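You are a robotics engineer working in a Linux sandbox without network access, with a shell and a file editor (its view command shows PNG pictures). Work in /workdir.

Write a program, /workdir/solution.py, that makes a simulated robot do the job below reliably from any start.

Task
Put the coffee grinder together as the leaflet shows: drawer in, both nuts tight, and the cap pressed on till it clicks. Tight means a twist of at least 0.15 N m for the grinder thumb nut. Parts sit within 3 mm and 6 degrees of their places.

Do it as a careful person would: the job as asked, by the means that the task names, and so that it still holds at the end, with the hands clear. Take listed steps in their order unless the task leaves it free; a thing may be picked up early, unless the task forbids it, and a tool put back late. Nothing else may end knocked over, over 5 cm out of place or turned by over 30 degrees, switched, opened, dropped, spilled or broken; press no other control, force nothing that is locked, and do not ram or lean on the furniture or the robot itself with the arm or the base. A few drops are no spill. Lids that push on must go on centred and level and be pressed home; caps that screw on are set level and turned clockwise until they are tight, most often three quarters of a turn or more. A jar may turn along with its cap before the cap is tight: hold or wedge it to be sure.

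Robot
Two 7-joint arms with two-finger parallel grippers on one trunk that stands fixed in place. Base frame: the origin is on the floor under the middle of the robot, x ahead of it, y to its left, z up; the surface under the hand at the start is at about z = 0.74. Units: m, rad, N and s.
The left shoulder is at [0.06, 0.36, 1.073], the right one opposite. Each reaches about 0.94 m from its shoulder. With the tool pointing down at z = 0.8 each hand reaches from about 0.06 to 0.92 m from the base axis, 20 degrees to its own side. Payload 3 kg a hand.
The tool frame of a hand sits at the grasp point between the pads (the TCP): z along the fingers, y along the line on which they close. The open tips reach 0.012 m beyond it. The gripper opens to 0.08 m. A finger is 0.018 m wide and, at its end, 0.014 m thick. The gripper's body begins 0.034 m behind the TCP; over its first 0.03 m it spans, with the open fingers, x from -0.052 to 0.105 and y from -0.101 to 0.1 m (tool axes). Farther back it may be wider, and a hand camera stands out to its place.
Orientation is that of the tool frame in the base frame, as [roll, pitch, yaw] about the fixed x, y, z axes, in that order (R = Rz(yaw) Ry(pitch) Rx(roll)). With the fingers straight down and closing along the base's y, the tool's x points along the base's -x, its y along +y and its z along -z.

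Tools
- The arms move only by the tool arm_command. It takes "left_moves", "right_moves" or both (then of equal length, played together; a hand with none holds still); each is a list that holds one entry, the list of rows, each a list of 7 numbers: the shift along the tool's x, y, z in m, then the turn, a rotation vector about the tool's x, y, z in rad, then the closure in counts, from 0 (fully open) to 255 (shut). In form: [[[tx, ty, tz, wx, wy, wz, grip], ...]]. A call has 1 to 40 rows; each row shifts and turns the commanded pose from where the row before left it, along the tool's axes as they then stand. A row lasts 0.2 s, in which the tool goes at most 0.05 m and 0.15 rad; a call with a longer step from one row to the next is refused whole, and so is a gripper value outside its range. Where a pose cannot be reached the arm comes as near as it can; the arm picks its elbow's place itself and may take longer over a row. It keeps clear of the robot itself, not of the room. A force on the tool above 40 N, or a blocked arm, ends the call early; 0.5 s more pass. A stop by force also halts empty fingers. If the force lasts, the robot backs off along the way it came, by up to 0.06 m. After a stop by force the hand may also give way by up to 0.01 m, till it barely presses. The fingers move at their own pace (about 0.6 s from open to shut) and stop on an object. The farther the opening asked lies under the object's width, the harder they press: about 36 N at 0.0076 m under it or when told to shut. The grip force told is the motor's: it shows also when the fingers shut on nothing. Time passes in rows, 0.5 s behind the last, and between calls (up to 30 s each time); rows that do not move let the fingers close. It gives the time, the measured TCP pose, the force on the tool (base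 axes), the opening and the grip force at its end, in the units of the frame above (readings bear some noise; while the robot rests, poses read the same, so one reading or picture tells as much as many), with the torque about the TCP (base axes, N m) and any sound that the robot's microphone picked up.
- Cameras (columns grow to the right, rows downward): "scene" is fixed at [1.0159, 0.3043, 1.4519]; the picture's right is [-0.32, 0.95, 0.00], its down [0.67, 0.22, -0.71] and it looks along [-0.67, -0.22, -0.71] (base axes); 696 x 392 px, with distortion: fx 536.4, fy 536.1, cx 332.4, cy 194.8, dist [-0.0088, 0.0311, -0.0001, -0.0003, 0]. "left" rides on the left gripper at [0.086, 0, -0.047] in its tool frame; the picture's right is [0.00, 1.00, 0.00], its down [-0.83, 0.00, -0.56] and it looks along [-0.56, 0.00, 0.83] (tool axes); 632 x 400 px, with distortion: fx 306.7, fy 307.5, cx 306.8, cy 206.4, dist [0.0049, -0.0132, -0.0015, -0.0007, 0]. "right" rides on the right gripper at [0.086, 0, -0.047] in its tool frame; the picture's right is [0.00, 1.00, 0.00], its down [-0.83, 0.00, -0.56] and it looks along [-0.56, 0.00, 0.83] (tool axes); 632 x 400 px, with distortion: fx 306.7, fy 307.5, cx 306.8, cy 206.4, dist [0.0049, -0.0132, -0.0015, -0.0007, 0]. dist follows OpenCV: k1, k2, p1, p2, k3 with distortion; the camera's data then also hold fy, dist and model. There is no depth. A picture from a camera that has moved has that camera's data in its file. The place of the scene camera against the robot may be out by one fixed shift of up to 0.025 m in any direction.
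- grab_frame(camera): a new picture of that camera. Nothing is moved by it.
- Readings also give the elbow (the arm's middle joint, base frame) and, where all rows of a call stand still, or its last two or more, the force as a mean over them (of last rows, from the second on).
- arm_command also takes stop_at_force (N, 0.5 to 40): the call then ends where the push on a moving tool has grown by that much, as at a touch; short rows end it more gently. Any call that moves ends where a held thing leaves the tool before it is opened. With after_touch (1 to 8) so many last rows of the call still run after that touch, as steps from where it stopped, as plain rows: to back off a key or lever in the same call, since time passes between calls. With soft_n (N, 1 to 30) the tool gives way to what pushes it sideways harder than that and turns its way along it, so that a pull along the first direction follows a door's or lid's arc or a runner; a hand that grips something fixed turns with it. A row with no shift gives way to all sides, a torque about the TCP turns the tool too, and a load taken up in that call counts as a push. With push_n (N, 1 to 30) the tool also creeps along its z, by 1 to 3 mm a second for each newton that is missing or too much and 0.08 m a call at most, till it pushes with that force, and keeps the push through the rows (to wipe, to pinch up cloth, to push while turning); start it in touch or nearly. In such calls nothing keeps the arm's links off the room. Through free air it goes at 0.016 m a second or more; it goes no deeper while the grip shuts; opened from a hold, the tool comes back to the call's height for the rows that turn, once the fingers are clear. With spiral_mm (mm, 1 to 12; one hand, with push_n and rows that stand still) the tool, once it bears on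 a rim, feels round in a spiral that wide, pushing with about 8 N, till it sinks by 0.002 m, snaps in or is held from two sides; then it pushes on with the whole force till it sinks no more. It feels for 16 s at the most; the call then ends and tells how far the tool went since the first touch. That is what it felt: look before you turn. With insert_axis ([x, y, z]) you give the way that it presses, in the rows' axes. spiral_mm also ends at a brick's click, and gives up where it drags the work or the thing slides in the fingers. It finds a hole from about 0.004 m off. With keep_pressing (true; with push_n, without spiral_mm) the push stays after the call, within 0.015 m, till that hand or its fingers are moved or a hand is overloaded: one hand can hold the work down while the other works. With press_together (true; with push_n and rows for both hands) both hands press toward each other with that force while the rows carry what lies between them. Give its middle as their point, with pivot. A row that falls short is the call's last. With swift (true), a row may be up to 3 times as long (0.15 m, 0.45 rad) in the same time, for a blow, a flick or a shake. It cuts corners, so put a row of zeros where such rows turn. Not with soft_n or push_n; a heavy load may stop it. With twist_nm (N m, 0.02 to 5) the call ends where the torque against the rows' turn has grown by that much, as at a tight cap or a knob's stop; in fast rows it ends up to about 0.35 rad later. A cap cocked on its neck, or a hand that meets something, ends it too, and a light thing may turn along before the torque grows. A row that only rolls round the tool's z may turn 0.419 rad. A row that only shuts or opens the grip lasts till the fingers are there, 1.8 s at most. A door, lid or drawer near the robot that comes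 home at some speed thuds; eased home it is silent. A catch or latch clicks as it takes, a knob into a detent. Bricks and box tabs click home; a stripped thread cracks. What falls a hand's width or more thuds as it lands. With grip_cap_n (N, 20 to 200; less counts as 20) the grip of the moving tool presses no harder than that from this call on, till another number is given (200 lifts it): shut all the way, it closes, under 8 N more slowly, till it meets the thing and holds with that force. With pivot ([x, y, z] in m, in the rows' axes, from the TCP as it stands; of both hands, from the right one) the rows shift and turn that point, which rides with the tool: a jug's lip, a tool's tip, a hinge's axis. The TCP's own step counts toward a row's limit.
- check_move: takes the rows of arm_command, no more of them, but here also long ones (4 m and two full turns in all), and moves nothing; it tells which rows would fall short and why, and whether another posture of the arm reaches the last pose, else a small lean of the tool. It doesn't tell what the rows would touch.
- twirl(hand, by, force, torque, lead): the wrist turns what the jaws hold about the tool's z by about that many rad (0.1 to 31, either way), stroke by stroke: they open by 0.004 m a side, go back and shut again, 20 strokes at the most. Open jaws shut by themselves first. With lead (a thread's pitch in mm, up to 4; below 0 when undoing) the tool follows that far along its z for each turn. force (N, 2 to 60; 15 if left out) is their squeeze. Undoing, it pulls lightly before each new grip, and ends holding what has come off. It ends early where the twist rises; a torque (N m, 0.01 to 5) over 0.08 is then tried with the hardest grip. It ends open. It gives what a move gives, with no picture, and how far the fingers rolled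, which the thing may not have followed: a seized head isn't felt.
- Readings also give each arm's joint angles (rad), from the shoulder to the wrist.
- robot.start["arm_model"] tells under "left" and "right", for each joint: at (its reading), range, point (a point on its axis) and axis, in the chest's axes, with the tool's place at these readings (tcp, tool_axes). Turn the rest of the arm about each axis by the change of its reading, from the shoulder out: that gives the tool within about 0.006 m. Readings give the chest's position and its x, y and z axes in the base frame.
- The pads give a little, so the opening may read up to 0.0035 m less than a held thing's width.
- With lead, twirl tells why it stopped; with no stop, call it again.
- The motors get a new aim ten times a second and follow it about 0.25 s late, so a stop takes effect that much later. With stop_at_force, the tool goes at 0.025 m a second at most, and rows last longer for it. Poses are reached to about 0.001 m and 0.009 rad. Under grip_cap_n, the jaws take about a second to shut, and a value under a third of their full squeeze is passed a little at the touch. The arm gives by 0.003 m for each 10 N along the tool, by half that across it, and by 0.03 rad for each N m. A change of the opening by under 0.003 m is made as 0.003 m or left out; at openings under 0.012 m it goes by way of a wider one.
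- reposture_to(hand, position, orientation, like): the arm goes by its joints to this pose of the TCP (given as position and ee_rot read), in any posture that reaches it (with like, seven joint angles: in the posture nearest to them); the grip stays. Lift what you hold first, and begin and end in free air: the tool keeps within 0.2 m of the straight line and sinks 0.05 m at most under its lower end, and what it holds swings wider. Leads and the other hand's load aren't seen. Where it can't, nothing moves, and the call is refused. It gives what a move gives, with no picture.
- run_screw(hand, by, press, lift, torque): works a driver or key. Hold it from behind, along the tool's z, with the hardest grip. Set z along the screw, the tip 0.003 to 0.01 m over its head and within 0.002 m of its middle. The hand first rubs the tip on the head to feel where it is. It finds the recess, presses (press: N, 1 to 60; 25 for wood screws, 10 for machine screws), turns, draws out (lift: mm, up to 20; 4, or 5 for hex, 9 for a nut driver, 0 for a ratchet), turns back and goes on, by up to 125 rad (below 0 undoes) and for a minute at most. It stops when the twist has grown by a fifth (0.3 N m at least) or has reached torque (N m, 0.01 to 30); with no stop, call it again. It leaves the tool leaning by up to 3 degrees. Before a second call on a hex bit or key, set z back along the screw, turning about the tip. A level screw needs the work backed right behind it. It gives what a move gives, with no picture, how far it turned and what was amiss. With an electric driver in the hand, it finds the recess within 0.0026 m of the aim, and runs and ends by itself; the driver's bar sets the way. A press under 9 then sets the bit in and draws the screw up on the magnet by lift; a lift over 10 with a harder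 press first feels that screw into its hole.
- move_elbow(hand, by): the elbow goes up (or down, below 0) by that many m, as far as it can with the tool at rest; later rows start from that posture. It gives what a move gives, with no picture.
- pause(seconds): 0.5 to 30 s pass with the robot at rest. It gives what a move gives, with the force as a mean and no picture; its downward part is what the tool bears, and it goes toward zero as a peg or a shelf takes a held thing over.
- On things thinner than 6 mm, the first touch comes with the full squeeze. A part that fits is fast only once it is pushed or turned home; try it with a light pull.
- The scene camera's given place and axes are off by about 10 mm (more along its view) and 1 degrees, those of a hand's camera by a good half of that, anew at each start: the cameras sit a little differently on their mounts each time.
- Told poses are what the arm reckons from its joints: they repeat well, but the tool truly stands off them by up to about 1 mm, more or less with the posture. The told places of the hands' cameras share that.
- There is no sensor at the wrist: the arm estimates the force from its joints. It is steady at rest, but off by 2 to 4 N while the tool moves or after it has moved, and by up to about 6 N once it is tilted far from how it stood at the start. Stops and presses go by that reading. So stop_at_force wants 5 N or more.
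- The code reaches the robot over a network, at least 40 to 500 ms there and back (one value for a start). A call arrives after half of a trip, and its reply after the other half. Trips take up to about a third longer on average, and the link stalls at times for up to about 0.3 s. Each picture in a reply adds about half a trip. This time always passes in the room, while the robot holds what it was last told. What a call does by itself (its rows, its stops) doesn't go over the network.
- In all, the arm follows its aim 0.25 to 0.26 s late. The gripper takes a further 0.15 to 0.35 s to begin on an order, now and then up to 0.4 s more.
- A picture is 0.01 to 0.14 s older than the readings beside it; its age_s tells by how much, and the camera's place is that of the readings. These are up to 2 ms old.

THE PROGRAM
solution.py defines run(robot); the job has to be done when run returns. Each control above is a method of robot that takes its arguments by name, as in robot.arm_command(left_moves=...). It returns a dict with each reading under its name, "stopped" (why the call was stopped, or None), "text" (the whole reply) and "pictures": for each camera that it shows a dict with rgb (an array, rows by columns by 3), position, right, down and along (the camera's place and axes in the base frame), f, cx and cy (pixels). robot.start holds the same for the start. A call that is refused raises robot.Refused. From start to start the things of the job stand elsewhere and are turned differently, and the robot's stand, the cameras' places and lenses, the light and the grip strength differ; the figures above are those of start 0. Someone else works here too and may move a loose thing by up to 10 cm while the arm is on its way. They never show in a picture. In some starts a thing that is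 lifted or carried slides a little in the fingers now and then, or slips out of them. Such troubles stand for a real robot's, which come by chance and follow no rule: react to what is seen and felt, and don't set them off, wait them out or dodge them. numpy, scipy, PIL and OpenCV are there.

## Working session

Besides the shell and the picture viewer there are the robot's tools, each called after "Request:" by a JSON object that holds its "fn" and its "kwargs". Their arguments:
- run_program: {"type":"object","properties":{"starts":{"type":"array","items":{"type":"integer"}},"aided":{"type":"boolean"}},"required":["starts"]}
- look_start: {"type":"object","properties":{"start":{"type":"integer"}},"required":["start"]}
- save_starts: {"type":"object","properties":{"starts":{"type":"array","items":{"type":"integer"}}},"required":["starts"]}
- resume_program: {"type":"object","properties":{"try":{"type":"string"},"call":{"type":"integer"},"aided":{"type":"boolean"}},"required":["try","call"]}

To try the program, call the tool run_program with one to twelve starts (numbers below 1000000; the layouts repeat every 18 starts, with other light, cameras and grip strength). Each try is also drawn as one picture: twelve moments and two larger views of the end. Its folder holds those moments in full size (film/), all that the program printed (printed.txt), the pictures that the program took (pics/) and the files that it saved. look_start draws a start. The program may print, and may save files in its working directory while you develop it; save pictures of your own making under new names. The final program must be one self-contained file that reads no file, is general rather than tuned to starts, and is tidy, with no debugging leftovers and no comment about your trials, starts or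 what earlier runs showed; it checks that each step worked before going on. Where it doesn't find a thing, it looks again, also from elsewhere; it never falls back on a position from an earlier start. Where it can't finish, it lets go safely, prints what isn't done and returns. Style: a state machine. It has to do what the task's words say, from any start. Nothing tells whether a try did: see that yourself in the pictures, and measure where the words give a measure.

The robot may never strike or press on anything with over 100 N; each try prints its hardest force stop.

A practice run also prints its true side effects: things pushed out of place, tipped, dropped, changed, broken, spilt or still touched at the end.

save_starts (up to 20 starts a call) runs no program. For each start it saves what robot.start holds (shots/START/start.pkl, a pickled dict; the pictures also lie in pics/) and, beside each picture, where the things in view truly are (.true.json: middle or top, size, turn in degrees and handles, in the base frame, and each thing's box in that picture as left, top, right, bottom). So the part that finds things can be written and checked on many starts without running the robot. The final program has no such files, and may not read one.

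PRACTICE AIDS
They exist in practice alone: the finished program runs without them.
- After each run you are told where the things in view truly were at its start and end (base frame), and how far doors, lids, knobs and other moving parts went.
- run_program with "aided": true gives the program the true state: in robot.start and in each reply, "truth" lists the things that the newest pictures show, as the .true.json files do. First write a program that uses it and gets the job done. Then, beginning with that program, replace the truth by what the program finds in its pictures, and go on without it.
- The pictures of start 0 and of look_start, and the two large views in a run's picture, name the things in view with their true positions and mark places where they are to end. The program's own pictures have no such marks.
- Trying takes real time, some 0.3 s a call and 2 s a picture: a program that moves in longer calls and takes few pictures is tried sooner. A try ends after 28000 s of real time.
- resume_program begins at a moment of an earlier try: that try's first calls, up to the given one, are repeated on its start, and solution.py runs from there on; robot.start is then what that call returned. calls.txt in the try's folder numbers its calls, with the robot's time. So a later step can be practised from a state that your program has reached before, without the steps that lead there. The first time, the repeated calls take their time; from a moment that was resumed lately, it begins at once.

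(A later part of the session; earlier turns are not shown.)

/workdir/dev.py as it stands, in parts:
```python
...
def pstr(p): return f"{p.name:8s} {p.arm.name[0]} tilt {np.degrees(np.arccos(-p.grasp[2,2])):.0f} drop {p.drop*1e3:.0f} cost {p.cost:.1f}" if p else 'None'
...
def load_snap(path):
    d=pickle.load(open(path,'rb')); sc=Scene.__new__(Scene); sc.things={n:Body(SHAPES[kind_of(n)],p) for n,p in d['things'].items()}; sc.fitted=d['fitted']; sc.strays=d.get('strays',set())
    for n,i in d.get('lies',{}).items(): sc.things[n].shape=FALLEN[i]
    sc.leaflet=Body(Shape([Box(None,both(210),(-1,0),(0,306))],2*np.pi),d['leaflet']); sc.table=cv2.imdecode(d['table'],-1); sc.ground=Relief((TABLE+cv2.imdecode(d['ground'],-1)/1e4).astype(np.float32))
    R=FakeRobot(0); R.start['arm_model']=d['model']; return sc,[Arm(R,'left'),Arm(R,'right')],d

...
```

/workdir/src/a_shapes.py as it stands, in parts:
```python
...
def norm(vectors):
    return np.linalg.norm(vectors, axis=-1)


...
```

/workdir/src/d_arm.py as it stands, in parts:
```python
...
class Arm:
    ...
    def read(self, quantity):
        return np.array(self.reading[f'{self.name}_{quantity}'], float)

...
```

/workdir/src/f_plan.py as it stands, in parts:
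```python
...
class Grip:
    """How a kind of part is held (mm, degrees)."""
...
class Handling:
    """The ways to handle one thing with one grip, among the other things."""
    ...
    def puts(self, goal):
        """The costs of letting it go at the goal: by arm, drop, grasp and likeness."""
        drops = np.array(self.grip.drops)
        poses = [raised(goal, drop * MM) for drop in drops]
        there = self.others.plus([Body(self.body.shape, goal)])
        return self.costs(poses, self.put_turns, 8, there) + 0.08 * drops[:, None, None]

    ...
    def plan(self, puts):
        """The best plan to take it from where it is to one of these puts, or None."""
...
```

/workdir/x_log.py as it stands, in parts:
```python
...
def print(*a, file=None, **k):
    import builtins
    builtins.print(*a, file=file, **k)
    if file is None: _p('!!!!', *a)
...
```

View /workdir/runs/037_start181/film.png

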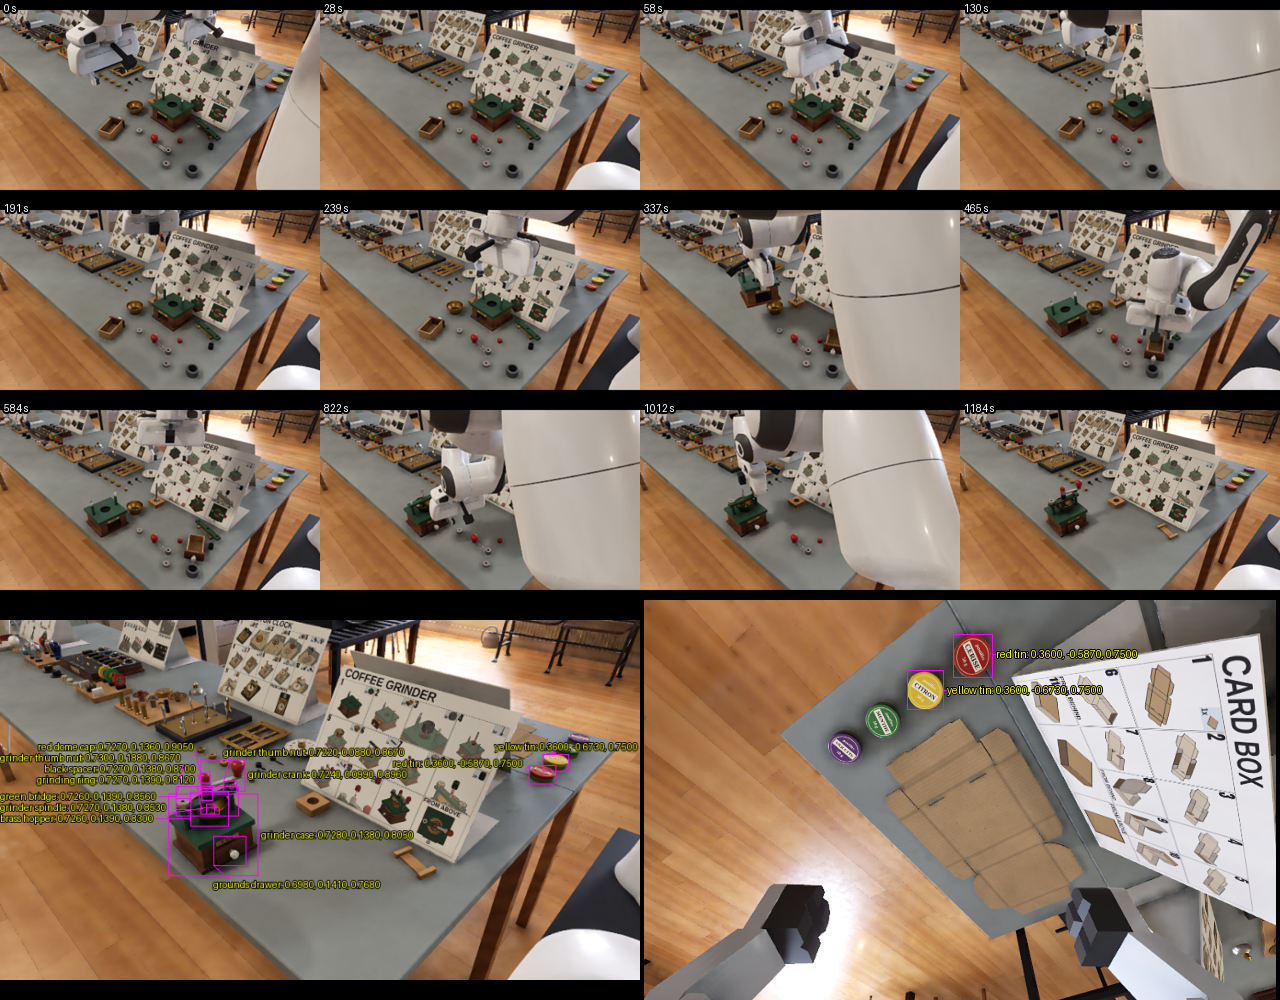

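View /workdir/runs/037_start189/film.png

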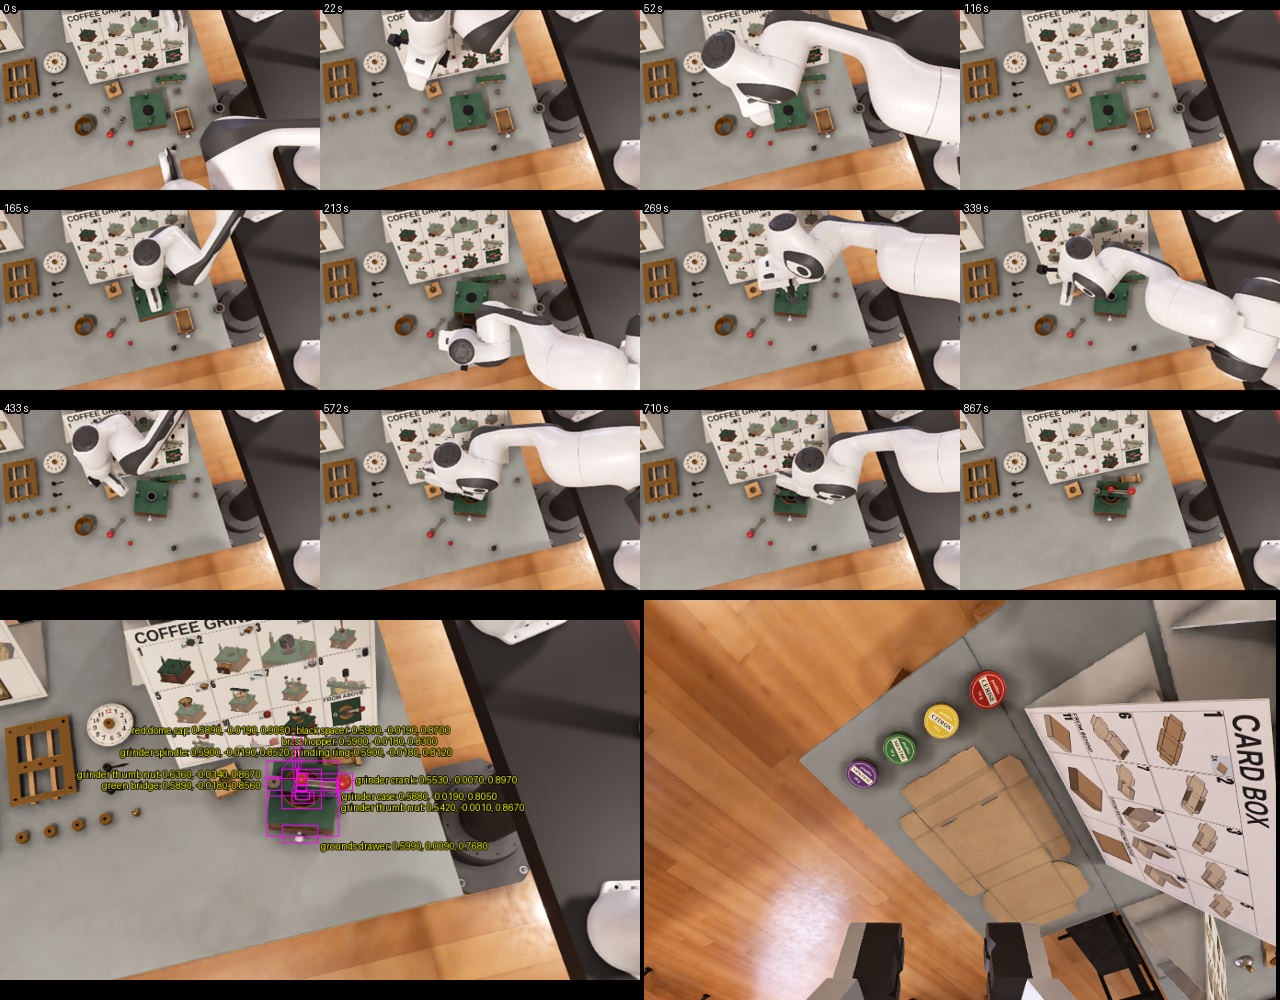

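```bash
cd /workdir && cat > lp.py <<'P'
import json,glob,os,sys,numpy as np
r,lo,hi=sys.argv[1],int(sys.argv[2]),int(sys.argv[3])
for f in sorted(glob.glob(f'/workdir/runs/{r}/pics/*.json')):
    b=os.path.basename(f)
    if 'true' in f or not lo<=int(b[:3])<=hi: continue
    j=json.load(open(f)); y=np.array(j['right']); d=np.array(j['down']); a=np.array(j['along']); x=-.83*d-.56*a; z=-.56*d+.83*a; t=np.array(j['position'])-.086*x+.047*z
    print(b[:-5].replace('_left','L').replace('_right','R'),np.round(t*1e3-[0,0,740]).astype(int),'h%d t%d'%(np.degrees(np.arctan2(-y[0],y[1])),np.degrees(np.arccos(min(1,-z[2]/np.linalg.norm(z))))),end=' | ')
print()
P
python3 lp.py 037_start189 125 250; ls runs/037_start189/pics | head -8; python3 lp.py 037_start181 36 330
```

```text
127L [624  86  82] h-108 t15 | 131L [337  72  76] h-88 t0 | 134L [339  71  26] h-88 t0 | 136L [339  72  26] h-88 t0 | 139L [589 -20 170] h-63 t0 | 142L [589 -19 101] h-63 t0 | 148L [589 -18 116] h-63 t1 | 151L [728 -97 142] h160 t14 | 154L [727 -97  92] h160 t14 | 156L [727 -97  92] h160 t14 | 160L [588 -18 230] h-93 t14 | 163L [589 -20 179] h-93 t15 | 169L [568 -55 330] h-119 t14 | 172L [627  -6 330] h19 t14 | 174L [589 -19 234] h-93 t15 | 176L [588 -18 179] h-93 t16 | 183L [568 -56 331] h-119 t14 | 185L [627  -5 331] h19 t14 | 187L [588 -20 233] h-92 t15 | 190L [588 -18 180] h-93 t15 | 196L [568 -55 331] h-119 t14 | 198L [628  -6 330] h19 t14 | 201L [729 -97 126] h160 t16 | 206L [727 -97 145] h160 t15 | 209L [435 148 311] h-90 t15 | 211L [ 436 -166  311] h-89 t19 | 214L [676  87 311] h-90 t15 | 216L [648 -20 311] h-149 t9 | 218L [682  40 310] h0 t9 | 220L [ 446 -119  311] h10 t14 | 222L [411 100 309] h0 t19 | 227R [ 379 -219  312] h0 t20 | 230R [512  15 308] h-50 t14 | 232R [565  41 310] h89 t14 | 236R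 [709 -60 309] h150 t9 | 239R [ 730 -100  142] h33 t0 | 242R [732 -98  92] h33 t0 | 244R [732 -98  92] h33 t0 | 247R [590 -16 229] h78 t0 | 249R [589 -17 174] h79 t0 | 
000_left.json
000_left.png
000_right.json
000_right.png
000_scene.json
000_scene.png
006_right.json
006_right.png
037L [396  81 310] h0 t19 | 040L [560 -26 124] h178 t0 | 043L [560 -27  76] h177 t0 | 046L [560 -26  76] h177 t0 | 054L [402 145 310] h-89 t14 | 057L [ 403 -170  310] h-90 t19 | 060L [641  87 312] h-89 t15 | 063L [615 -23 311] h-149 t9 | 067L [649  36 311] h0 t9 | 069L [ 412 -120  310] h9 t14 | 071L [377  97 311] h0 t20 | 076R [ 345 -224  309] h0 t19 | 080R [477  13 310] h-49 t14 | 082R [532  38 310] h89 t14 | 086R [675 -65 311] h149 t10 | 090R [562 -31 124] h-3 t0 | 094R [562 -31  75] h-3 t0 | 096R [562 -31  75] h-3 t0 | 103R [ 368 -265  309] h0 t19 | 105R [497 -29 310] h-49 t14 | 107R [552  -3 309] h90 t14 | 110R [ 696 -106  310] h150 t9 | 115L [421 103 311] h-89 t14 | 117L [ 421 -211  309] h-90 t19 | 119L [662  44 312] h-89 t15 | 121L [636 -64 310] h-149 t9 | 124L [669  -5 311] h0 t9 | 126L [ 433 -162  311] h10 t14 | 128L [399  55 311] h0 t19 | 131L [681 138  85] h-70 t0 | 134L [680 139  35] h-70 t0 | 136L [680 139  35] h-70 t0 | 139L [394   3  63] h120 t0 | 145L [394   3  83] h119 t0 | 148L [565 -29 125] h177 t0 | 151L [565 -30  75] h177 t0 | 153L [565 -30  75] h177 t0 | 162L [434 147 311] h-89 t14 | 164L [ 435 -165  310] h-89 t19 | 167L [677  87 311] h-89 t15 | 169L [648 -19 310] h-150 t9 | 171L [682  39 311] h0 t9 | 173L [ 446 -118  311] h9 t15 | 175L [410 101 311] h0 t19 | 179R [ 381 -220  310] h0 t19 | 182R [511  16 308] h-49 t14 | 184R [565  40 310] h90 t14 | 187R [708 -61 309] h150 t9 | 191R [395   4  84] h-59 t0 | 194R [383  17  83] h-59 t0 | 197R [375  27  83] h-59 t0 | 200R [375  27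  34] h-59 t0 | 202R [375  27  34] h-59 t0 | 208R [671 118 329] h-160 t14 | 215R [671 118 330] h-159 t14 | 221R [672 120 330] h-160 t13 | 224R [376  25  63] h-58 t0 | 229R [375  26  83] h-59 t0 | 231R [ 388 -231  309] h0 t19 | 235R [520   4 309] h-49 t14 | 237R [573  30 310] h90 t15 | 239R [716 -74 309] h150 t9 | 243L [444 136 311] h-90 t14 | 245L [ 445 -177  310] h-89 t19 | 248L [683  77 311] h-90 t14 | 251L [657 -31 310] h-149 t10 | 254L [691  29 311] h0 t9 | 256L [ 454 -130  311] h10 t14 | 258L [419  90 310] h0 t19 | 261L [375  25  84] h-59 t0 | 264L [376  25  34] h-59 t0 | 266L [376  25  34] h-59 t0 | 269L [760 137 204] h-4 t0 | 272L [600 149  46] h-4 t0 | 285L [619 148  83] h-4 t15 | 287L [332  98  77] h-86 t0 | 290L [332  96  26] h-86 t0 | 292L [332  96  26] h-86 t0 | 295L [725 138 170] h-57 t0 | 297L [728 138 104] h-57 t0 | 303L [727 138 117] h-57 t0 | 305L [678 -98 143] h-86 t0 | 308L [ 679 -100   91] h-86 t0 | 310L [ 679 -100   91] h-85 t0 | 314L [729 138 230] h-64 t0 | 316L [727 139 175] h-64 t0 | 322L [727 138 176] h-64 t0 | 325L [701   5  91] h-116 t35 | 328L [701   5  41] h-116 t35 | 330L [701   5  41] h-116 t35 | 
```

```bash
cd /workdir && python3 - <<'P'
import cv2,glob,numpy as np
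def sheet(run,ids,out,cols=3,size=(474,300)):
    ims=[]
    for i in ids:
        f=glob.glob(f'/workdir/runs/{run}/pics/{i:03d}_*.png')[0]; im=cv2.resize(cv2.imread(f),size); cv2.putText(im,str(i),(5,22),0,.7,(0,255,255),2); ims.append(im)
    ims+=[ims[0]*0]*(-len(ims)%cols); cv2.imwrite(out,np.vstack([np.hstack(ims[i:i+cols]) for i in range(0,len(ims),cols)]))
sheet('037_start189',[154,156,160,163,176,190,206,247,249],'/workdir/v/s189.png')
P
sed -n 128,175p runs/037_start189/calls.txt | awk '{printf "%s:%s:%s ",$1,$2,substr($4,1,4)}'
```

```text
128:254.3:arm_ 129:256.5:arm_ 130:256.6:grab 131:257.8:arm_ 132:257.9:grab 133:259.1:arm_ 134:260.2:move 135:265.0:arm_ 136:265.2:grab 137:268.5:arm_ 138:268.6:grab 139:270.3:arm_ 140:271.9:arm_ 141:273.0:arm_ 142:275.8:arm_ 143:278.0:arm_ 144:278.1:grab 145:283.4:arm_ 146:283.5:grab 147:288.3:arm_ 148:288.6:grab 149:292.2:arm_ 150:292.3:grab 151:294.0:arm_ 152:295.6:arm_ 153:296.6:arm_ 154:299.4:arm_ 155:301.7:arm_ 156:301.8:grab 157:307.1:arm_ 158:307.1:grab 159:312.0:arm_ 160:312.1:grab 161:315.7:arm_ 162:315.7:grab 163:317.6:arm_ 164:319.2:arm_ 165:320.2:arm_ 166:323.0:arm_ 167:325.3:arm_ 168:325.3:grab 169:330.6:arm_ 170:330.7:grab 171:338.7:arm_ 172:338.8:grab 173:341.2:arm_ 174:342.4:arm_ 175:343.5:arm_ 
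```

View /workdir/v/s189.png

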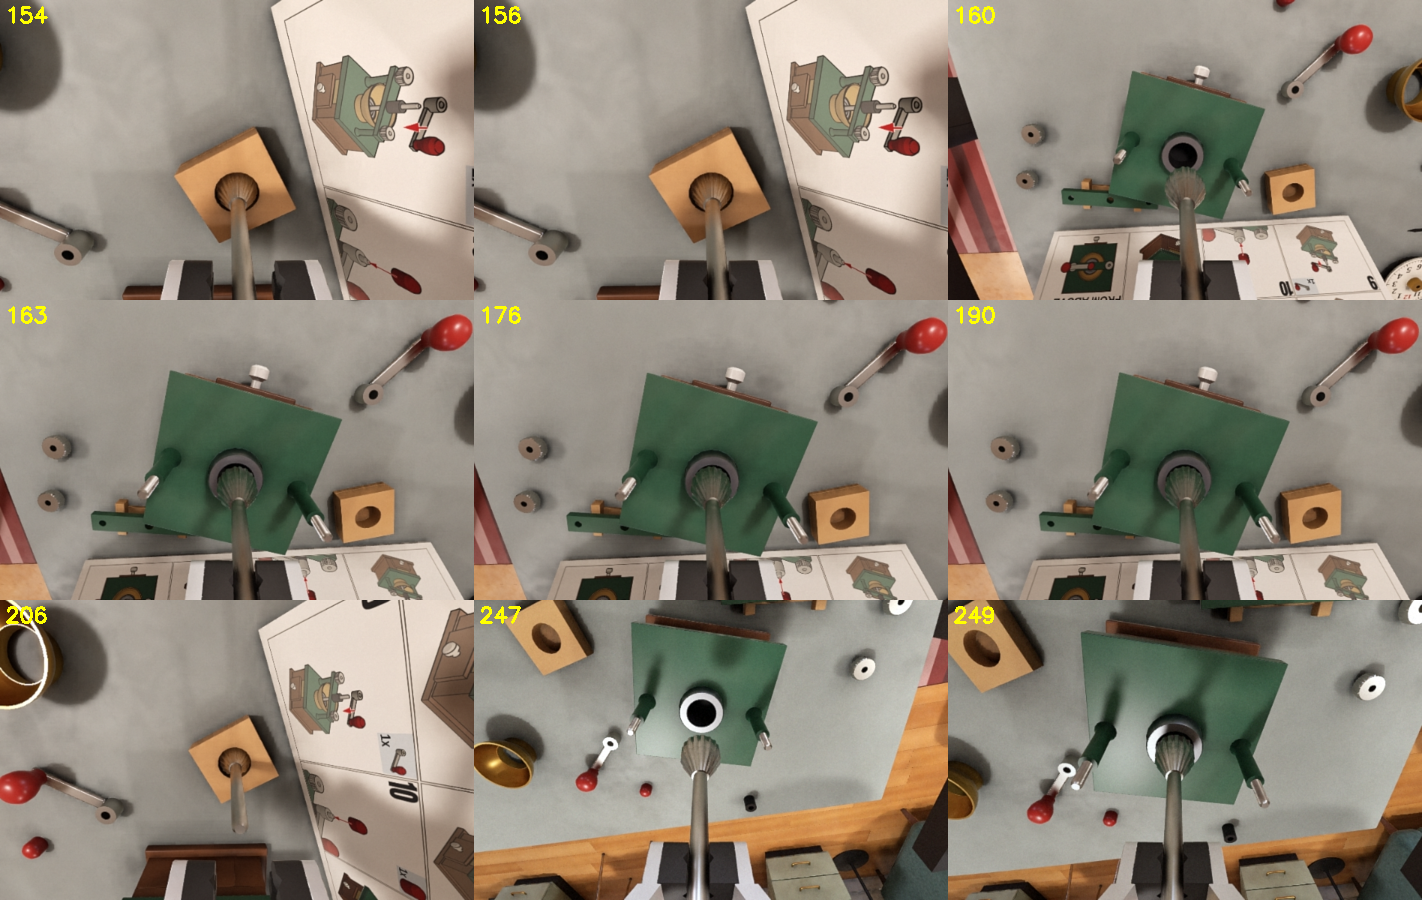

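```bash
cd /workdir && cat > sheet.py <<'P'
import cv2,glob,sys,numpy as np
run,out,ids=sys.argv[1],sys.argv[2],[int(x) for x in sys.argv[3:]]; cols=4; size=(395,250); ims=[]
for i in ids:
    f=glob.glob(f'/workdir/runs/{run}/pics/{i:03d}_*.png')[0]; im=cv2.resize(cv2.imread(f),size,interpolation=cv2.INTER_AREA); cv2.putText(im,str(i),(5,22),0,.7,(0,255,255),2); ims.append(im)
ims+=[ims[0]*0]*(-len(ims)%cols); cv2.imwrite('/workdir/v/'+out,np.vstack([np.hstack(ims[i:i+cols]) for i in range(0,len(ims),cols)]))
P
python3 sheet.py 037_start181 s181.png 43 90 94 148 151 167 191 194 197 208 224 269; sed -n 30,200p runs/037_start181/calls.txt | awk '{printf "%s:%s:%s ",$1,$2,substr($4,1,1)}'; echo; python3 lp.py 037_start186 30 150;  python3 lp.py 037_start162 36 110
```

```text
30:94.6:a 31:94.7:g 32:95.6:a 33:98.0:a 34:98.1:g 35:100.1:a 36:100.2:g 37:101.6:a 38:102.4:m 39:103.5:a 40:104.9:a 41:107.7:a 42:112.1:a 43:112.1:g 44:115.4:a 45:115.4:g 46:116.4:m 47:119.8:a 48:119.8:g 49:123.1:a 50:123.2:g 51:124.1:m 52:129.7:a 53:129.7:g 54:133.0:a 55:133.1:g 56:135.9:a 57:136.0:g 58:141.0:a 59:141.9:m 60:146.1:a 61:146.2:g 62:147.1:m 63:150.1:a 64:150.2:g 65:155.4:a 66:155.6:g 67:156.7:m 68:159.9:a 69:160.0:g 70:191.2:m 71:197.4:a 72:197.5:g 73:200.2:a 74:202.6:a 75:202.7:g 76:204.5:a 77:204.6:g 78:205.9:a 79:207.1:a 80:208.3:a 81:211.1:a 82:215.1:a 83:215.1:g 84:218.2:a 85:218.2:g 86:223.5:a 87:223.6:g 88:226.8:a 89:226.9:g 90:233.3:a 91:234.4:m 92:239.2:a 93:239.2:g 94:242.5:a 95:242.5:g 96:246.0:a 97:246.1:g 98:249.3:a 99:249.4:g 100:255.0:a 101:255.1:g 102:258.1:a 103:258.2:g 104:261.1:a 105:261.1:g 106:295.2:a 107:295.2:g 108:296.1:a 109:297.7:a 110:297.8:g 111:299.7:a 112:299.7:g 113:300.9:a 114:307.4:a 115:307.4:g 116:309.3:a 117:310.5:a 118:312.6:a 119:313.5:a 120:313.6:g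 121:314.9:m 122:318.2:a 123:318.2:g 124:321.3:a 125:323.6:a 126:323.7:g 127:325.6:a 128:325.7:g 129:327.1:a 130:328.5:m 131:337.1:a 132:340.9:a 133:342.3:a 134:345.1:a 135:348.6:a 136:348.7:g 137:352.0:a 138:352.1:g 139:355.5:a 140:355.6:g 141:358.8:a 142:358.9:g 143:364.6:a 144:364.6:g 145:367.9:a 146:367.9:g 147:370.8:a 148:370.9:g 149:375.7:a 150:379.9:a 151:380.0:g 152:381.3:m 153:384.3:a 154:384.4:g 155:389.6:a 156:389.7:g 157:390.6:m 158:393.8:a 159:393.9:g 160:425.1:m 161:432.9:a 162:433.0:g 163:464.6:a 164:464.7:g 165:496.3:a 166:496.4:g 167:497.3:a 168:498.9:a 169:499.0:g 170:500.8:a 171:500.9:g 172:502.1:a 173:506.4:a 174:508.3:a 175:511.8:a 176:519.3:a 177:519.4:g 178:525.1:m 179:529.5:a 180:532.1:a 181:534.9:a 182:537.5:a 183:537.6:g 184:546.5:a 185:549.0:a 186:552.0:a 187:554.4:a 188:554.5:g 189:567.9:a 190:568.7:a 191:568.8:g 192:571.3:a 193:572.5:a 194:574.1:a 195:575.0:a 196:575.1:g 197:579.8:a 198:579.9:g 199:581.1:m 200:584.1:a 
032L [634 -38 311] h-149 t9 | 035L [668  20 310] h0 t9 | 037L [ 430 -137  311] h10 t14 | 040L [395  80 311] h0 t19 | 043L [382  -2  78] h46 t29 | 046L [384  -4  29] h46 t29 | 048L [384  -3  29] h46 t30 | 057L [401 146 310] h-89 t14 | 059L [ 401 -168  309] h-90 t19 | 062L [641  86 311] h-89 t14 | 064L [615 -21 311] h-150 t10 | 067L [649  37 310] h0 t10 | 069L [ 412 -120  311] h10 t14 | 071L [377  97 311] h0 t19 | 077R [ 347 -223  310] h0 t19 | 080R [477  12 309] h-49 t14 | 083R [532  38 309] h90 t14 | 086R [674 -65 311] h149 t9 | 090R [384  -5  77] h103 t15 | 093R [384  -5  28] h103 t14 | 095R [384  -5  28] h103 t14 | 100R [ 687 -145   57] h75 t14 | 106R [ 687 -146   77] h74 t14 | 112L [ 253 -335   65] h-36 t16 | 115L [ 255 -336   19] h-36 t16 | 117L [ 255 -336   19] h-36 t16 | 122L [ 494 -184   48] h-157 t16 | 127L [ 495 -183   72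] h-157 t16 | 133R [ 398 -130  124] h82 t0 | 136R [ 399 -131   74] h82 t0 | 138R [ 399 -132   75] h82 t0 | 143R [ 367 -265  309] h0 t19 | 146R [498 -30 310] h-49 t14 | 149R [552  -4 310] h89 t14 | 
037L [395  79 311] h0 t19 | 040L [471 -53 124] h-90 t0 | 043L [471 -53  75] h-90 t0 | 046L [471 -53  76] h-89 t0 | 053L [402 145 310] h-89 t14 | 056L [ 401 -169  310] h-90 t19 | 058L [642  85 311] h-89 t15 | 061L [614 -21 310] h-150 t9 | 063L [649  36 310] h0 t9 | 066L [ 412 -121  311] h9 t14 | 068L [376  96 311] h0 t19 | 073R [ 347 -221  308] h0 t19 | 077R [477  12 310] h-49 t15 | 079R [532  38 310] h90 t14 | 083R [674 -65 310] h149 t9 | 087R [464 -31 124] h75 t0 | 090R [464 -30  75] h75 t0 | 093R [464 -30  74] h75 t0 | 098R [506 -23 103] h0 t0 | 103R [506 -23 123] h0 t0 | 106R [465 115  83] h142 t0 | 109R [463 113  33] h142 t0 | 
```

View /workdir/v/s181.png

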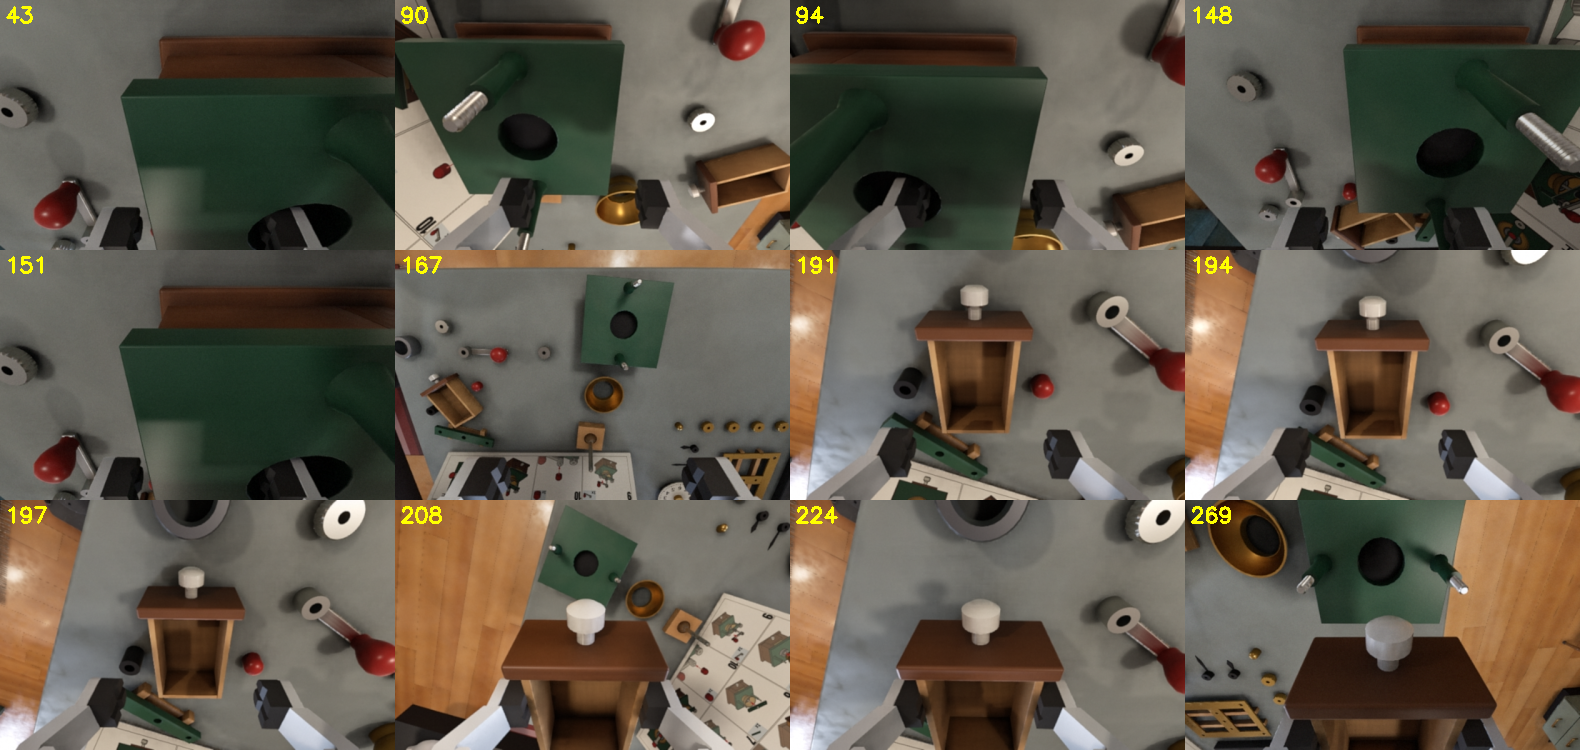

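```bash
cd /workdir && python3 - <<'P'
import glob,re,pickle
for f in sorted(glob.glob('runs/0[12-3]*/log.txt')):
    L=open(f).read().splitlines(); C=None
    for i,l in enumerate(L):
        if re.match(r'\d+ == pick case',l):
            out=[]; n=int(l.split()[0])
            for m in L[i+1:i+60]:
                if ' plan ' in m: out.append(' '.join(m.split()[2:5]))
                if 'held case' in m: out.append('held '+re.sub(r' +',' ',m.split('held case')[1])[:95])
                if '!!!!' in m: out.append('!! '+m.split('!!!!')[1][:20]+'…'+m[-75:-40])
                if re.match(r'\d+ == (choose|survey|recover)',m): break
            try:
                C=C or pickle.load(open(f.replace('log.txt','calls.pkl'),'rb'))
                h=out[0].split()[0]; g=[(round(c[2][h+'_grip_force']),round(c[2][h+'_finger_gap']*1e3,1),c[2][h+'_wrist_force'][2]) for c in C[n:n+12] if c and c[0]=='arm_command' and c[2][h+'_grip_force']>10]
            except Exception as e: g=str(e)[:20]
            print(f[5:-8],*out,g[:3])
P
```

```text
010_start0 left tilt 0 held  0.80 [-0.5 -0.3 0.1 -0. 0.3 0.2] [(36, 41.3, -0.8), (36, 41.3, -11.1), (36, 41.3, -10.4)]
017_start50 left tilt 0 held  0.38 [-0.1 0.3 -0.1 -0. 0.4 -0.1] | true-mine [-0.5 -0.3 -3.1] tilt 3 dyaw -0.3 [(20, 39.3, -0.1), (20, 39.3, -9.0), (20, 39.6, -7.0)]
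017_start51 left tilt 0 held  0.72 [-0.6 0.5 -0.3 -0.2 0.3 0.1] | true-mine [ 0.4 0.7 -1.1] tilt 1 dyaw 0.4 [(35, 39.2, 1.3), (34, 39.2, -8.1), (36, 39.2, -6.9)]
018_start53 left tilt 0 []
019_start53 left tilt 0 held  0.77 [ 0.2 0.5 -0.4 -0.2 -0.2 0. ] | true-mine [ 0.1 -0.3 -0.3] tilt 1 dyaw 0.2 [(25, 39.3, 0.8), (25, 39.3, -9.0), (25, 39.3, -8.1)]
019_start57 right tilt 0 held  0.58 [-0.3 0.5 -0.1 -0.1 -0.1 0.1] | true-mine [ 0.3 0.2 -2.1] tilt 2 dyaw -0.2 [(21, 39.5, -0.4), (22, 39.5, -10.7), (21, 39.5, -9.4)]
022_start54 left tilt -0 held  0.68 [-0.1 0.3 0.3 0. -0.2 0.1] | true-mine [-0.2 -0.5 -0.4] tilt 0 dyaw 0.1 [(35, 39.1, 0.3), (35, 39.1, -9.5), (35, 39.1, -8.2)]
022_start55 left tilt -0 held  0.63 [ 0.4 0.9 -1. -0.1 -0.2 0. ] | true-mine [-1.6 -0. -1.1] tilt 1 dyaw -0.6 [(27, 39.3, 0.1), (27, 39.3, -8.6), (27, 39.3, -8.4)]
022_start75 right tilt -0 held  0.72 [-0. -0. 0.1 0.1 -0.1 0.1] | true-mine [-1.6 -0.7 0.2] tilt 1 dyaw 0.3 [(24, 41.3, 1.3), (24, 41.3, -8.5), (24, 41.3, -8.9)]
025_start6 left tilt -0 held  0.82 [ 0.1 0.4 0.1 -0. -0.2 0.1] | true-mine [-0.4 0.1 -0.2] tilt 0 dyaw 0.2 [(43, 39.3, 0.0), (43, 39.3, -11.1), (43, 39.3, -11.5)]
025_start7 left tilt -0 held  0.72 [ 0.1 -0.1 0.2 -0. -0.3 -0. ] | true-mine [-0.6 -0.5 -0.1] tilt 0 dyaw -0.1 [(41, 41.4, 3.8), (41, 41.4, -6.1), (41, 41.4, -6.3)]
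025_start8 left tilt -0 held  0.67 [-0.1 0.7 -0.3 -0.1 0. 0.1] | true-mine [-1.1 -0.5 -0.8] tilt 1 dyaw -0.4 [(24, 39.3, 0.1), (24, 39.3, -10.1), (24, 39.3, -9.3)]
026_start59 left tilt -0 held  0.77 [-0. 0.6 0.1 -0. 0. 0.1] | true-mine [-1.1 -0.2 -0.3] tilt 0 dyaw 0.3 [Er
026_start6 left tilt -0 held  0.78 [-0.2 -0.4 0. 0. -0. 0.1] | true-mine [-0.1 1. -0.5] tilt 1 dyaw -0.2 [Er
026_start62 left tilt -0 held  0.79 [ 0.2 0.3 0. 0.1 -0.5 -0.1] | true-mine [-0.6 -0.8 -0.7] tilt 0 dyaw -0.5 [(28, 41.3, 1.0), (28, 41.3, -8.0), (28, 41.3, -7.6)]
026_start63 left tilt -0 held  0.67 [ 0.2 -0.5 0.2 -0.1 -0.2 -0. ] | true-mine [0.7 0.1 0.2] tilt 0 dyaw 0.0 [Er
026_start64 left tilt -0 held  0.79 [-0. -1. 0. 0. 0.2 0.1] | true-mine [-0. 0.3 -0. ] tilt 0 dyaw 0.2 [(32, 41.3, 0.2), (31, 41.3, -9.0), (30, 41.3, -8.1)]
026_start65 right tilt -0 held  0.69 [-0.5 -0. -0.1 -0.1 -0.1 0.1] | true-mine [-0.6 -0.2 -1.1] tilt 0 dyaw 0.2 [Er
026_start66 left tilt -0 held  0.83 [-0.1 0.1 0.1 0. 0. -0. ] | true-mine [-1. -0. -0.4] tilt 0 dyaw -0.4 [Er
026_start68 left tilt -0 !!  drawer: the move wa…): the held thing left the tool; th [(27, 39.4, 0.5), (27, 39.4, -9.3)]
027_start77 left tilt -0 held  0.69 [ 0.1 -0. -0.3 -0.2 -0.3 0.1] | true-mine [ 1.3 -0.8 -0.9] tilt 1 dyaw 0.1 [(27, 39.4, 0.5), (27, 39.4, -10.6), (27, 39.4, -9.7)]
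027_start78 left tilt -0 held  0.78 [-0.2 -0.6 0. -0. 0. 0. ] | true-mine [ 1.1 0.3 -0.2] tilt 0 dyaw 0.4 [(43, 41.2, -2.2), (43, 41.2, -10.4), (43, 41.2, -10.4)]
027_start81 left tilt -0 held  0.59 [-0.3 -0. -0.3 0.1 0. -0.1] | true-mine [ 0.5 -0.9 -0.9] tilt 0 dyaw -0.4 [(27, 41.3, 0.9), (27, 41.3, -8.1), (26, 41.3, -9.0)]
027_start83 right tilt -0 held  0.84 [ 0.2 1.1 0.2 -0. -0.1 0.1] | true-mine [-2. 1.1 0.2] tilt 0 dyaw -0.5 [(44, 39.4, 1.1), (44, 39.4, -8.4), (44, 39.4, -7.1)]
027_start84 left tilt -0 held  0.68 [ 0.2 -0.3 -0.4 0.1 -0.2 0. ] | true-mine [ 0.6 0.3 -0.3] tilt 1 dyaw -0.1 [(23, 41.3, 0.6), (23, 41.3, -10.3), (23, 41.3, -8.7)]
027_start86 left tilt -0 held  0.75 [ 0.1 -0.1 -0.3 -0.2 0.2 -0.1] | true-mine [-0.2 -0.5 -0.7] tilt 0 dyaw 0.1 [(35, 39.3, 0.9), (35, 39.3, -9.6), (35, 39.3, -7.8)]
028_start11 right tilt -0 held  0.62 [-0. 0.3 -0.4 -0.2 -0.2 0. ] | true-mine [-1.1 -0. -1. ] tilt 1 dyaw -0.3 [(24, 39.3, 2.6), (23, 39.4, -9.4), (23, 39.4, -6.7)]
028_start14 left tilt -0 held  0.61 [-0. -0.1 -0.3 -0.1 0.2 -0. ] | true-mine [ 0.8 -0.2 -0.7] tilt 1 dyaw 0.3 [(27, 39.1, 1.7), (28, 39.1, -7.6), (27, 39.5, -8.4)]
028_start24 left tilt -0 held  0.62 [ 0.4 0.4 -0.4 -0.1 -0.4 0.1] | true-mine [-1. 0.3 -1.6] tilt 2 dyaw 0.3 [(23, 39.3, 0.4), (23, 39.4, -9.0), (23, 39.4, -9.3)]
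028_start3 right tilt -0 !!  drawer: the move wa…): the held thing left the tool; th [(41, 39.3, 3.7), (41, 39.3, -7.6), (32, 0.0, 1.7)]
028_start3 left tilt -0 held  0.71 [-0. -1. -0.1 0.1 -0.1 0.1] | true-mine [-0.1 0.7 -0.2] tilt 0 dyaw -0.1 [(41, 41.3, -3.2), (41, 41.3, -11.8), (41, 41.3, -12.7)]
028_start9 left tilt -0 held  0.52 [-0.2 0.7 -0.1 -0.1 -0.2 0.1] | true-mine [ 1.4 -0.7 -3.5] tilt 2 dyaw -0.4 [(26, 39.2, 0.2), (26, 39.4, -9.2), (26, 39.6, -8.5)]
031_start109 left tilt -0 held  0.71 [-0.1 0.4 -0.4 -0.2 -0. 0. ] | true-mine [ 0.4 0.4 -0.9] tilt 0 dyaw 0.2 [(26, 39.3, 0.2), (26, 39.3, -8.9), (26, 39.3, -7.6)]
031_start111 right tilt -0 held  0.61 [-0.2 0.5 -0.1 -0.1 -0.1 0.1] | true-mine [-0.1 -0.4 -2.3] tilt 2 dyaw -0.6 [(25, 39.3, 1.8), (25, 39.4, -8.8), (25, 39.4, -8.1)]
031_start114 left tilt -0 held  0.79 [-0.2 0.6 0. -0. -0.1 -0. ] | true-mine [ 1.1 -0.8 -0.4] tilt 0 dyaw 0.0 [(45, 39.3, -0.4), (45, 39.3, -9.7), (45, 39.3, -8.7)]
031_start115 left tilt -0 held  0.83 [ 0.2 0.5 -0.3 0.1 -0.1 0. ] | true-mine [-1.3 0. -0.2] tilt 1 dyaw 0.1 [(23, 41.3, 1.6), (22, 41.3, -8.3), (22, 41.3, -7.4)]
031_start116 left tilt -0 held  0.76 [ 0.4 -0.5 0.2 -0. -0.3 0.1] | true-mine [ 0.5 -0. -0.5] tilt 0 dyaw -0.3 [(44, 41.3, 2.0), (44, 41.3, -9.8), (44, 41.3, -8.9)]
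033_start108 left tilt -0 held  0.70 [ 0.1 0.7 0.1 -0. -0.2 0. ] | true-mine [-1.3 -0.3 -0. ] tilt 0 dyaw 0.3 [(42, 39.3, 0.6), (42, 39.3, -8.9), (42, 39.3, -9.1)]
033_start113 left tilt -0 held  0.75 [ 0.1 0.8 0. -0.1 -0.1 0.1] | true-mine [ 0.8 1.6 -1.2] tilt 0 dyaw 0.5 [(31, 39.3, 3.3), (30, 39.3, -10.4), (32, 39.3, -9.7)]
033_start118 right tilt -0 held  0.62 [ 0.1 -0.4 -0.2 0. -0.2 0. ] | true-mine [-1. 0.1 -1.9] tilt 1 dyaw 0.6 [(21, 41.4, 1.9), (20, 41.4, -9.0), (21, 41.4, -8.6)]
033_start120 left tilt -0 held  0.86 [ 0.1 -0.8 0.1 0.1 -0.1 0.1] | true-mine [-0.1 0.1 -0.6] tilt 0 dyaw -0.3 [(32, 41.2, 2.9), (32, 41.2, -6.7), (32, 41.2, -8.6)]
```

```bash
cd /workdir && sed -n 100,118p runs/037_start186/calls.txt | awk '{printf "%s:%s:%s ",$1,$2,substr($4,1,1)}'; echo; cat > t_cg.py <<'P'
from dev import *
import re
back=Grip(41.5,((0,41,68),),62,(0,180),(0,12,15,-12,-16,-20)); front=replace(back,width=39.5,spots=((0,-40,68),))
for f in sorted(glob.glob('/workdir/runs/0[23]*/snaps/*_pick.pkl')):
    if int(f.split('/')[3][:3])<26 or int(f.split('/')[-1][:3])>130: continue
    d=pickle.load(open(f,'rb'))
    if d['plan']['name']!='case': continue
    sc,arms,d=load_snap(f); arms=sorted(arms,key=lambda a:a is not arms[d['arm']]); o=[]
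    for g in (back,front):
        w=Handling('case',sc.things,sc.ground,arms,g); o.append(pstr(w.plan(w.puts(d['rest']['goal']))))
    s=f.split('/')[3]; print(s,int(s.split('start')[1])%18,'| back',o[0][8:] or 'None','| front',o[1][8:] or 'None')
P
OMP_NUM_THREADS=1 python3 - < t_cg.py
```

```text
100:252.8:a 101:254.1:a 102:255.2:a 103:255.3:g 104:256.6:m 105:263.4:a 106:264.9:m 107:270.8:a 108:271.0:g 109:272.1:a 110:274.6:a 111:274.7:g 112:276.7:a 113:276.9:g 114:278.3:a 115:281.3:a 116:285.2:a 117:285.4:g 118:286.5:m 
026_start59 5 | back  l tilt 12 drop 0 cost 3.3 | front  l tilt 0 drop 0 cost 0.1
026_start6 6 | back  l tilt 0 drop 0 cost 0.1 | front  l tilt 0 drop 0 cost 0.4
026_start62 8 | back  l tilt 0 drop 0 cost 0.1 | front  l tilt 0 drop 0 cost 0.1
026_start63 9 | back  l tilt 0 drop 0 cost 0.1 | front  l tilt 0 drop 0 cost 0.1
026_start64 10 | back  l tilt 0 drop 0 cost 0.7 | front None
026_start65 11 | back  r tilt 0 drop 0 cost 0.5 | front  r tilt 0 drop 0 cost 0.1
026_start66 12 | back  l tilt 0 drop 0 cost 0.1 | front  l tilt 0 drop 0 cost 0.1
027_start77 5 | back  l tilt 12 drop 0 cost 3.3 | front  l tilt 0 drop 0 cost 0.1
027_start78 6 | back  l tilt 0 drop 0 cost 0.0 | front  l tilt 0 drop 0 cost 0.0
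027_start81 9 | back  l tilt 0 drop 0 cost 0.1 | front  l tilt 0 drop 0 cost 0.1
027_start83 11 | back  r tilt 0 drop 0 cost 0.1 | front  r tilt 0 drop 0 cost 0.1
027_start84 12 | back  l tilt 0 drop 0 cost 0.1 | front  l tilt 0 drop 0 cost 0.1
027_start86 14 | back  l tilt 0 drop 0 cost 3.1 | front  l tilt 0 drop 0 cost 0.1
028_start11 11 | back  r tilt 0 drop 0 cost 1.3 | front  r tilt 0 drop 0 cost 0.1
028_start14 14 | back None | front  l tilt 0 drop 0 cost 0.1
028_start24 6 | back None | front  l tilt 0 drop 0 cost 0.0
028_start3 3 | back  r tilt 0 drop 0 cost 0.1 | front  r tilt 0 drop 0 cost 0.1
028_start3 3 | back  l tilt 0 drop 0 cost 0.1 | front  l tilt 0 drop 0 cost 0.1
028_start9 9 | back  l tilt 0 drop 0 cost 0.3 | front  l tilt 0 drop 0 cost 0.1
031_start109 1 | back None | front  l tilt 0 drop 0 cost 0.1
031_start111 3 | back  r tilt 0 drop 0 cost 0.1 | front  r tilt 0 drop 0 cost 0.1
031_start114 6 | back  l tilt 0 drop 0 cost 0.4 | front  l tilt 0 drop 0 cost 0.4
031_start115 7 | back  l tilt 0 drop 0 cost 0.1 | front  l tilt 0 drop 0 cost 3.1
031_start116 8 | back  l tilt 0 drop 0 cost 0.1 | front  l tilt 0 drop 0 cost 0.1
033_start108 0 | back  l tilt 0 drop 0 cost 0.5 | front  l tilt 0 drop 0 cost 0.1
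033_start113 5 | back  l tilt 12 drop 0 cost 3.3 | front  l tilt 0 drop 0 cost 0.1
033_start118 10 | back  r tilt 0 drop 0 cost 0.1 | front None
033_start120 12 | back  l tilt 0 drop 0 cost 0.1 | front  l tilt 0 drop 0 cost 0.1
```

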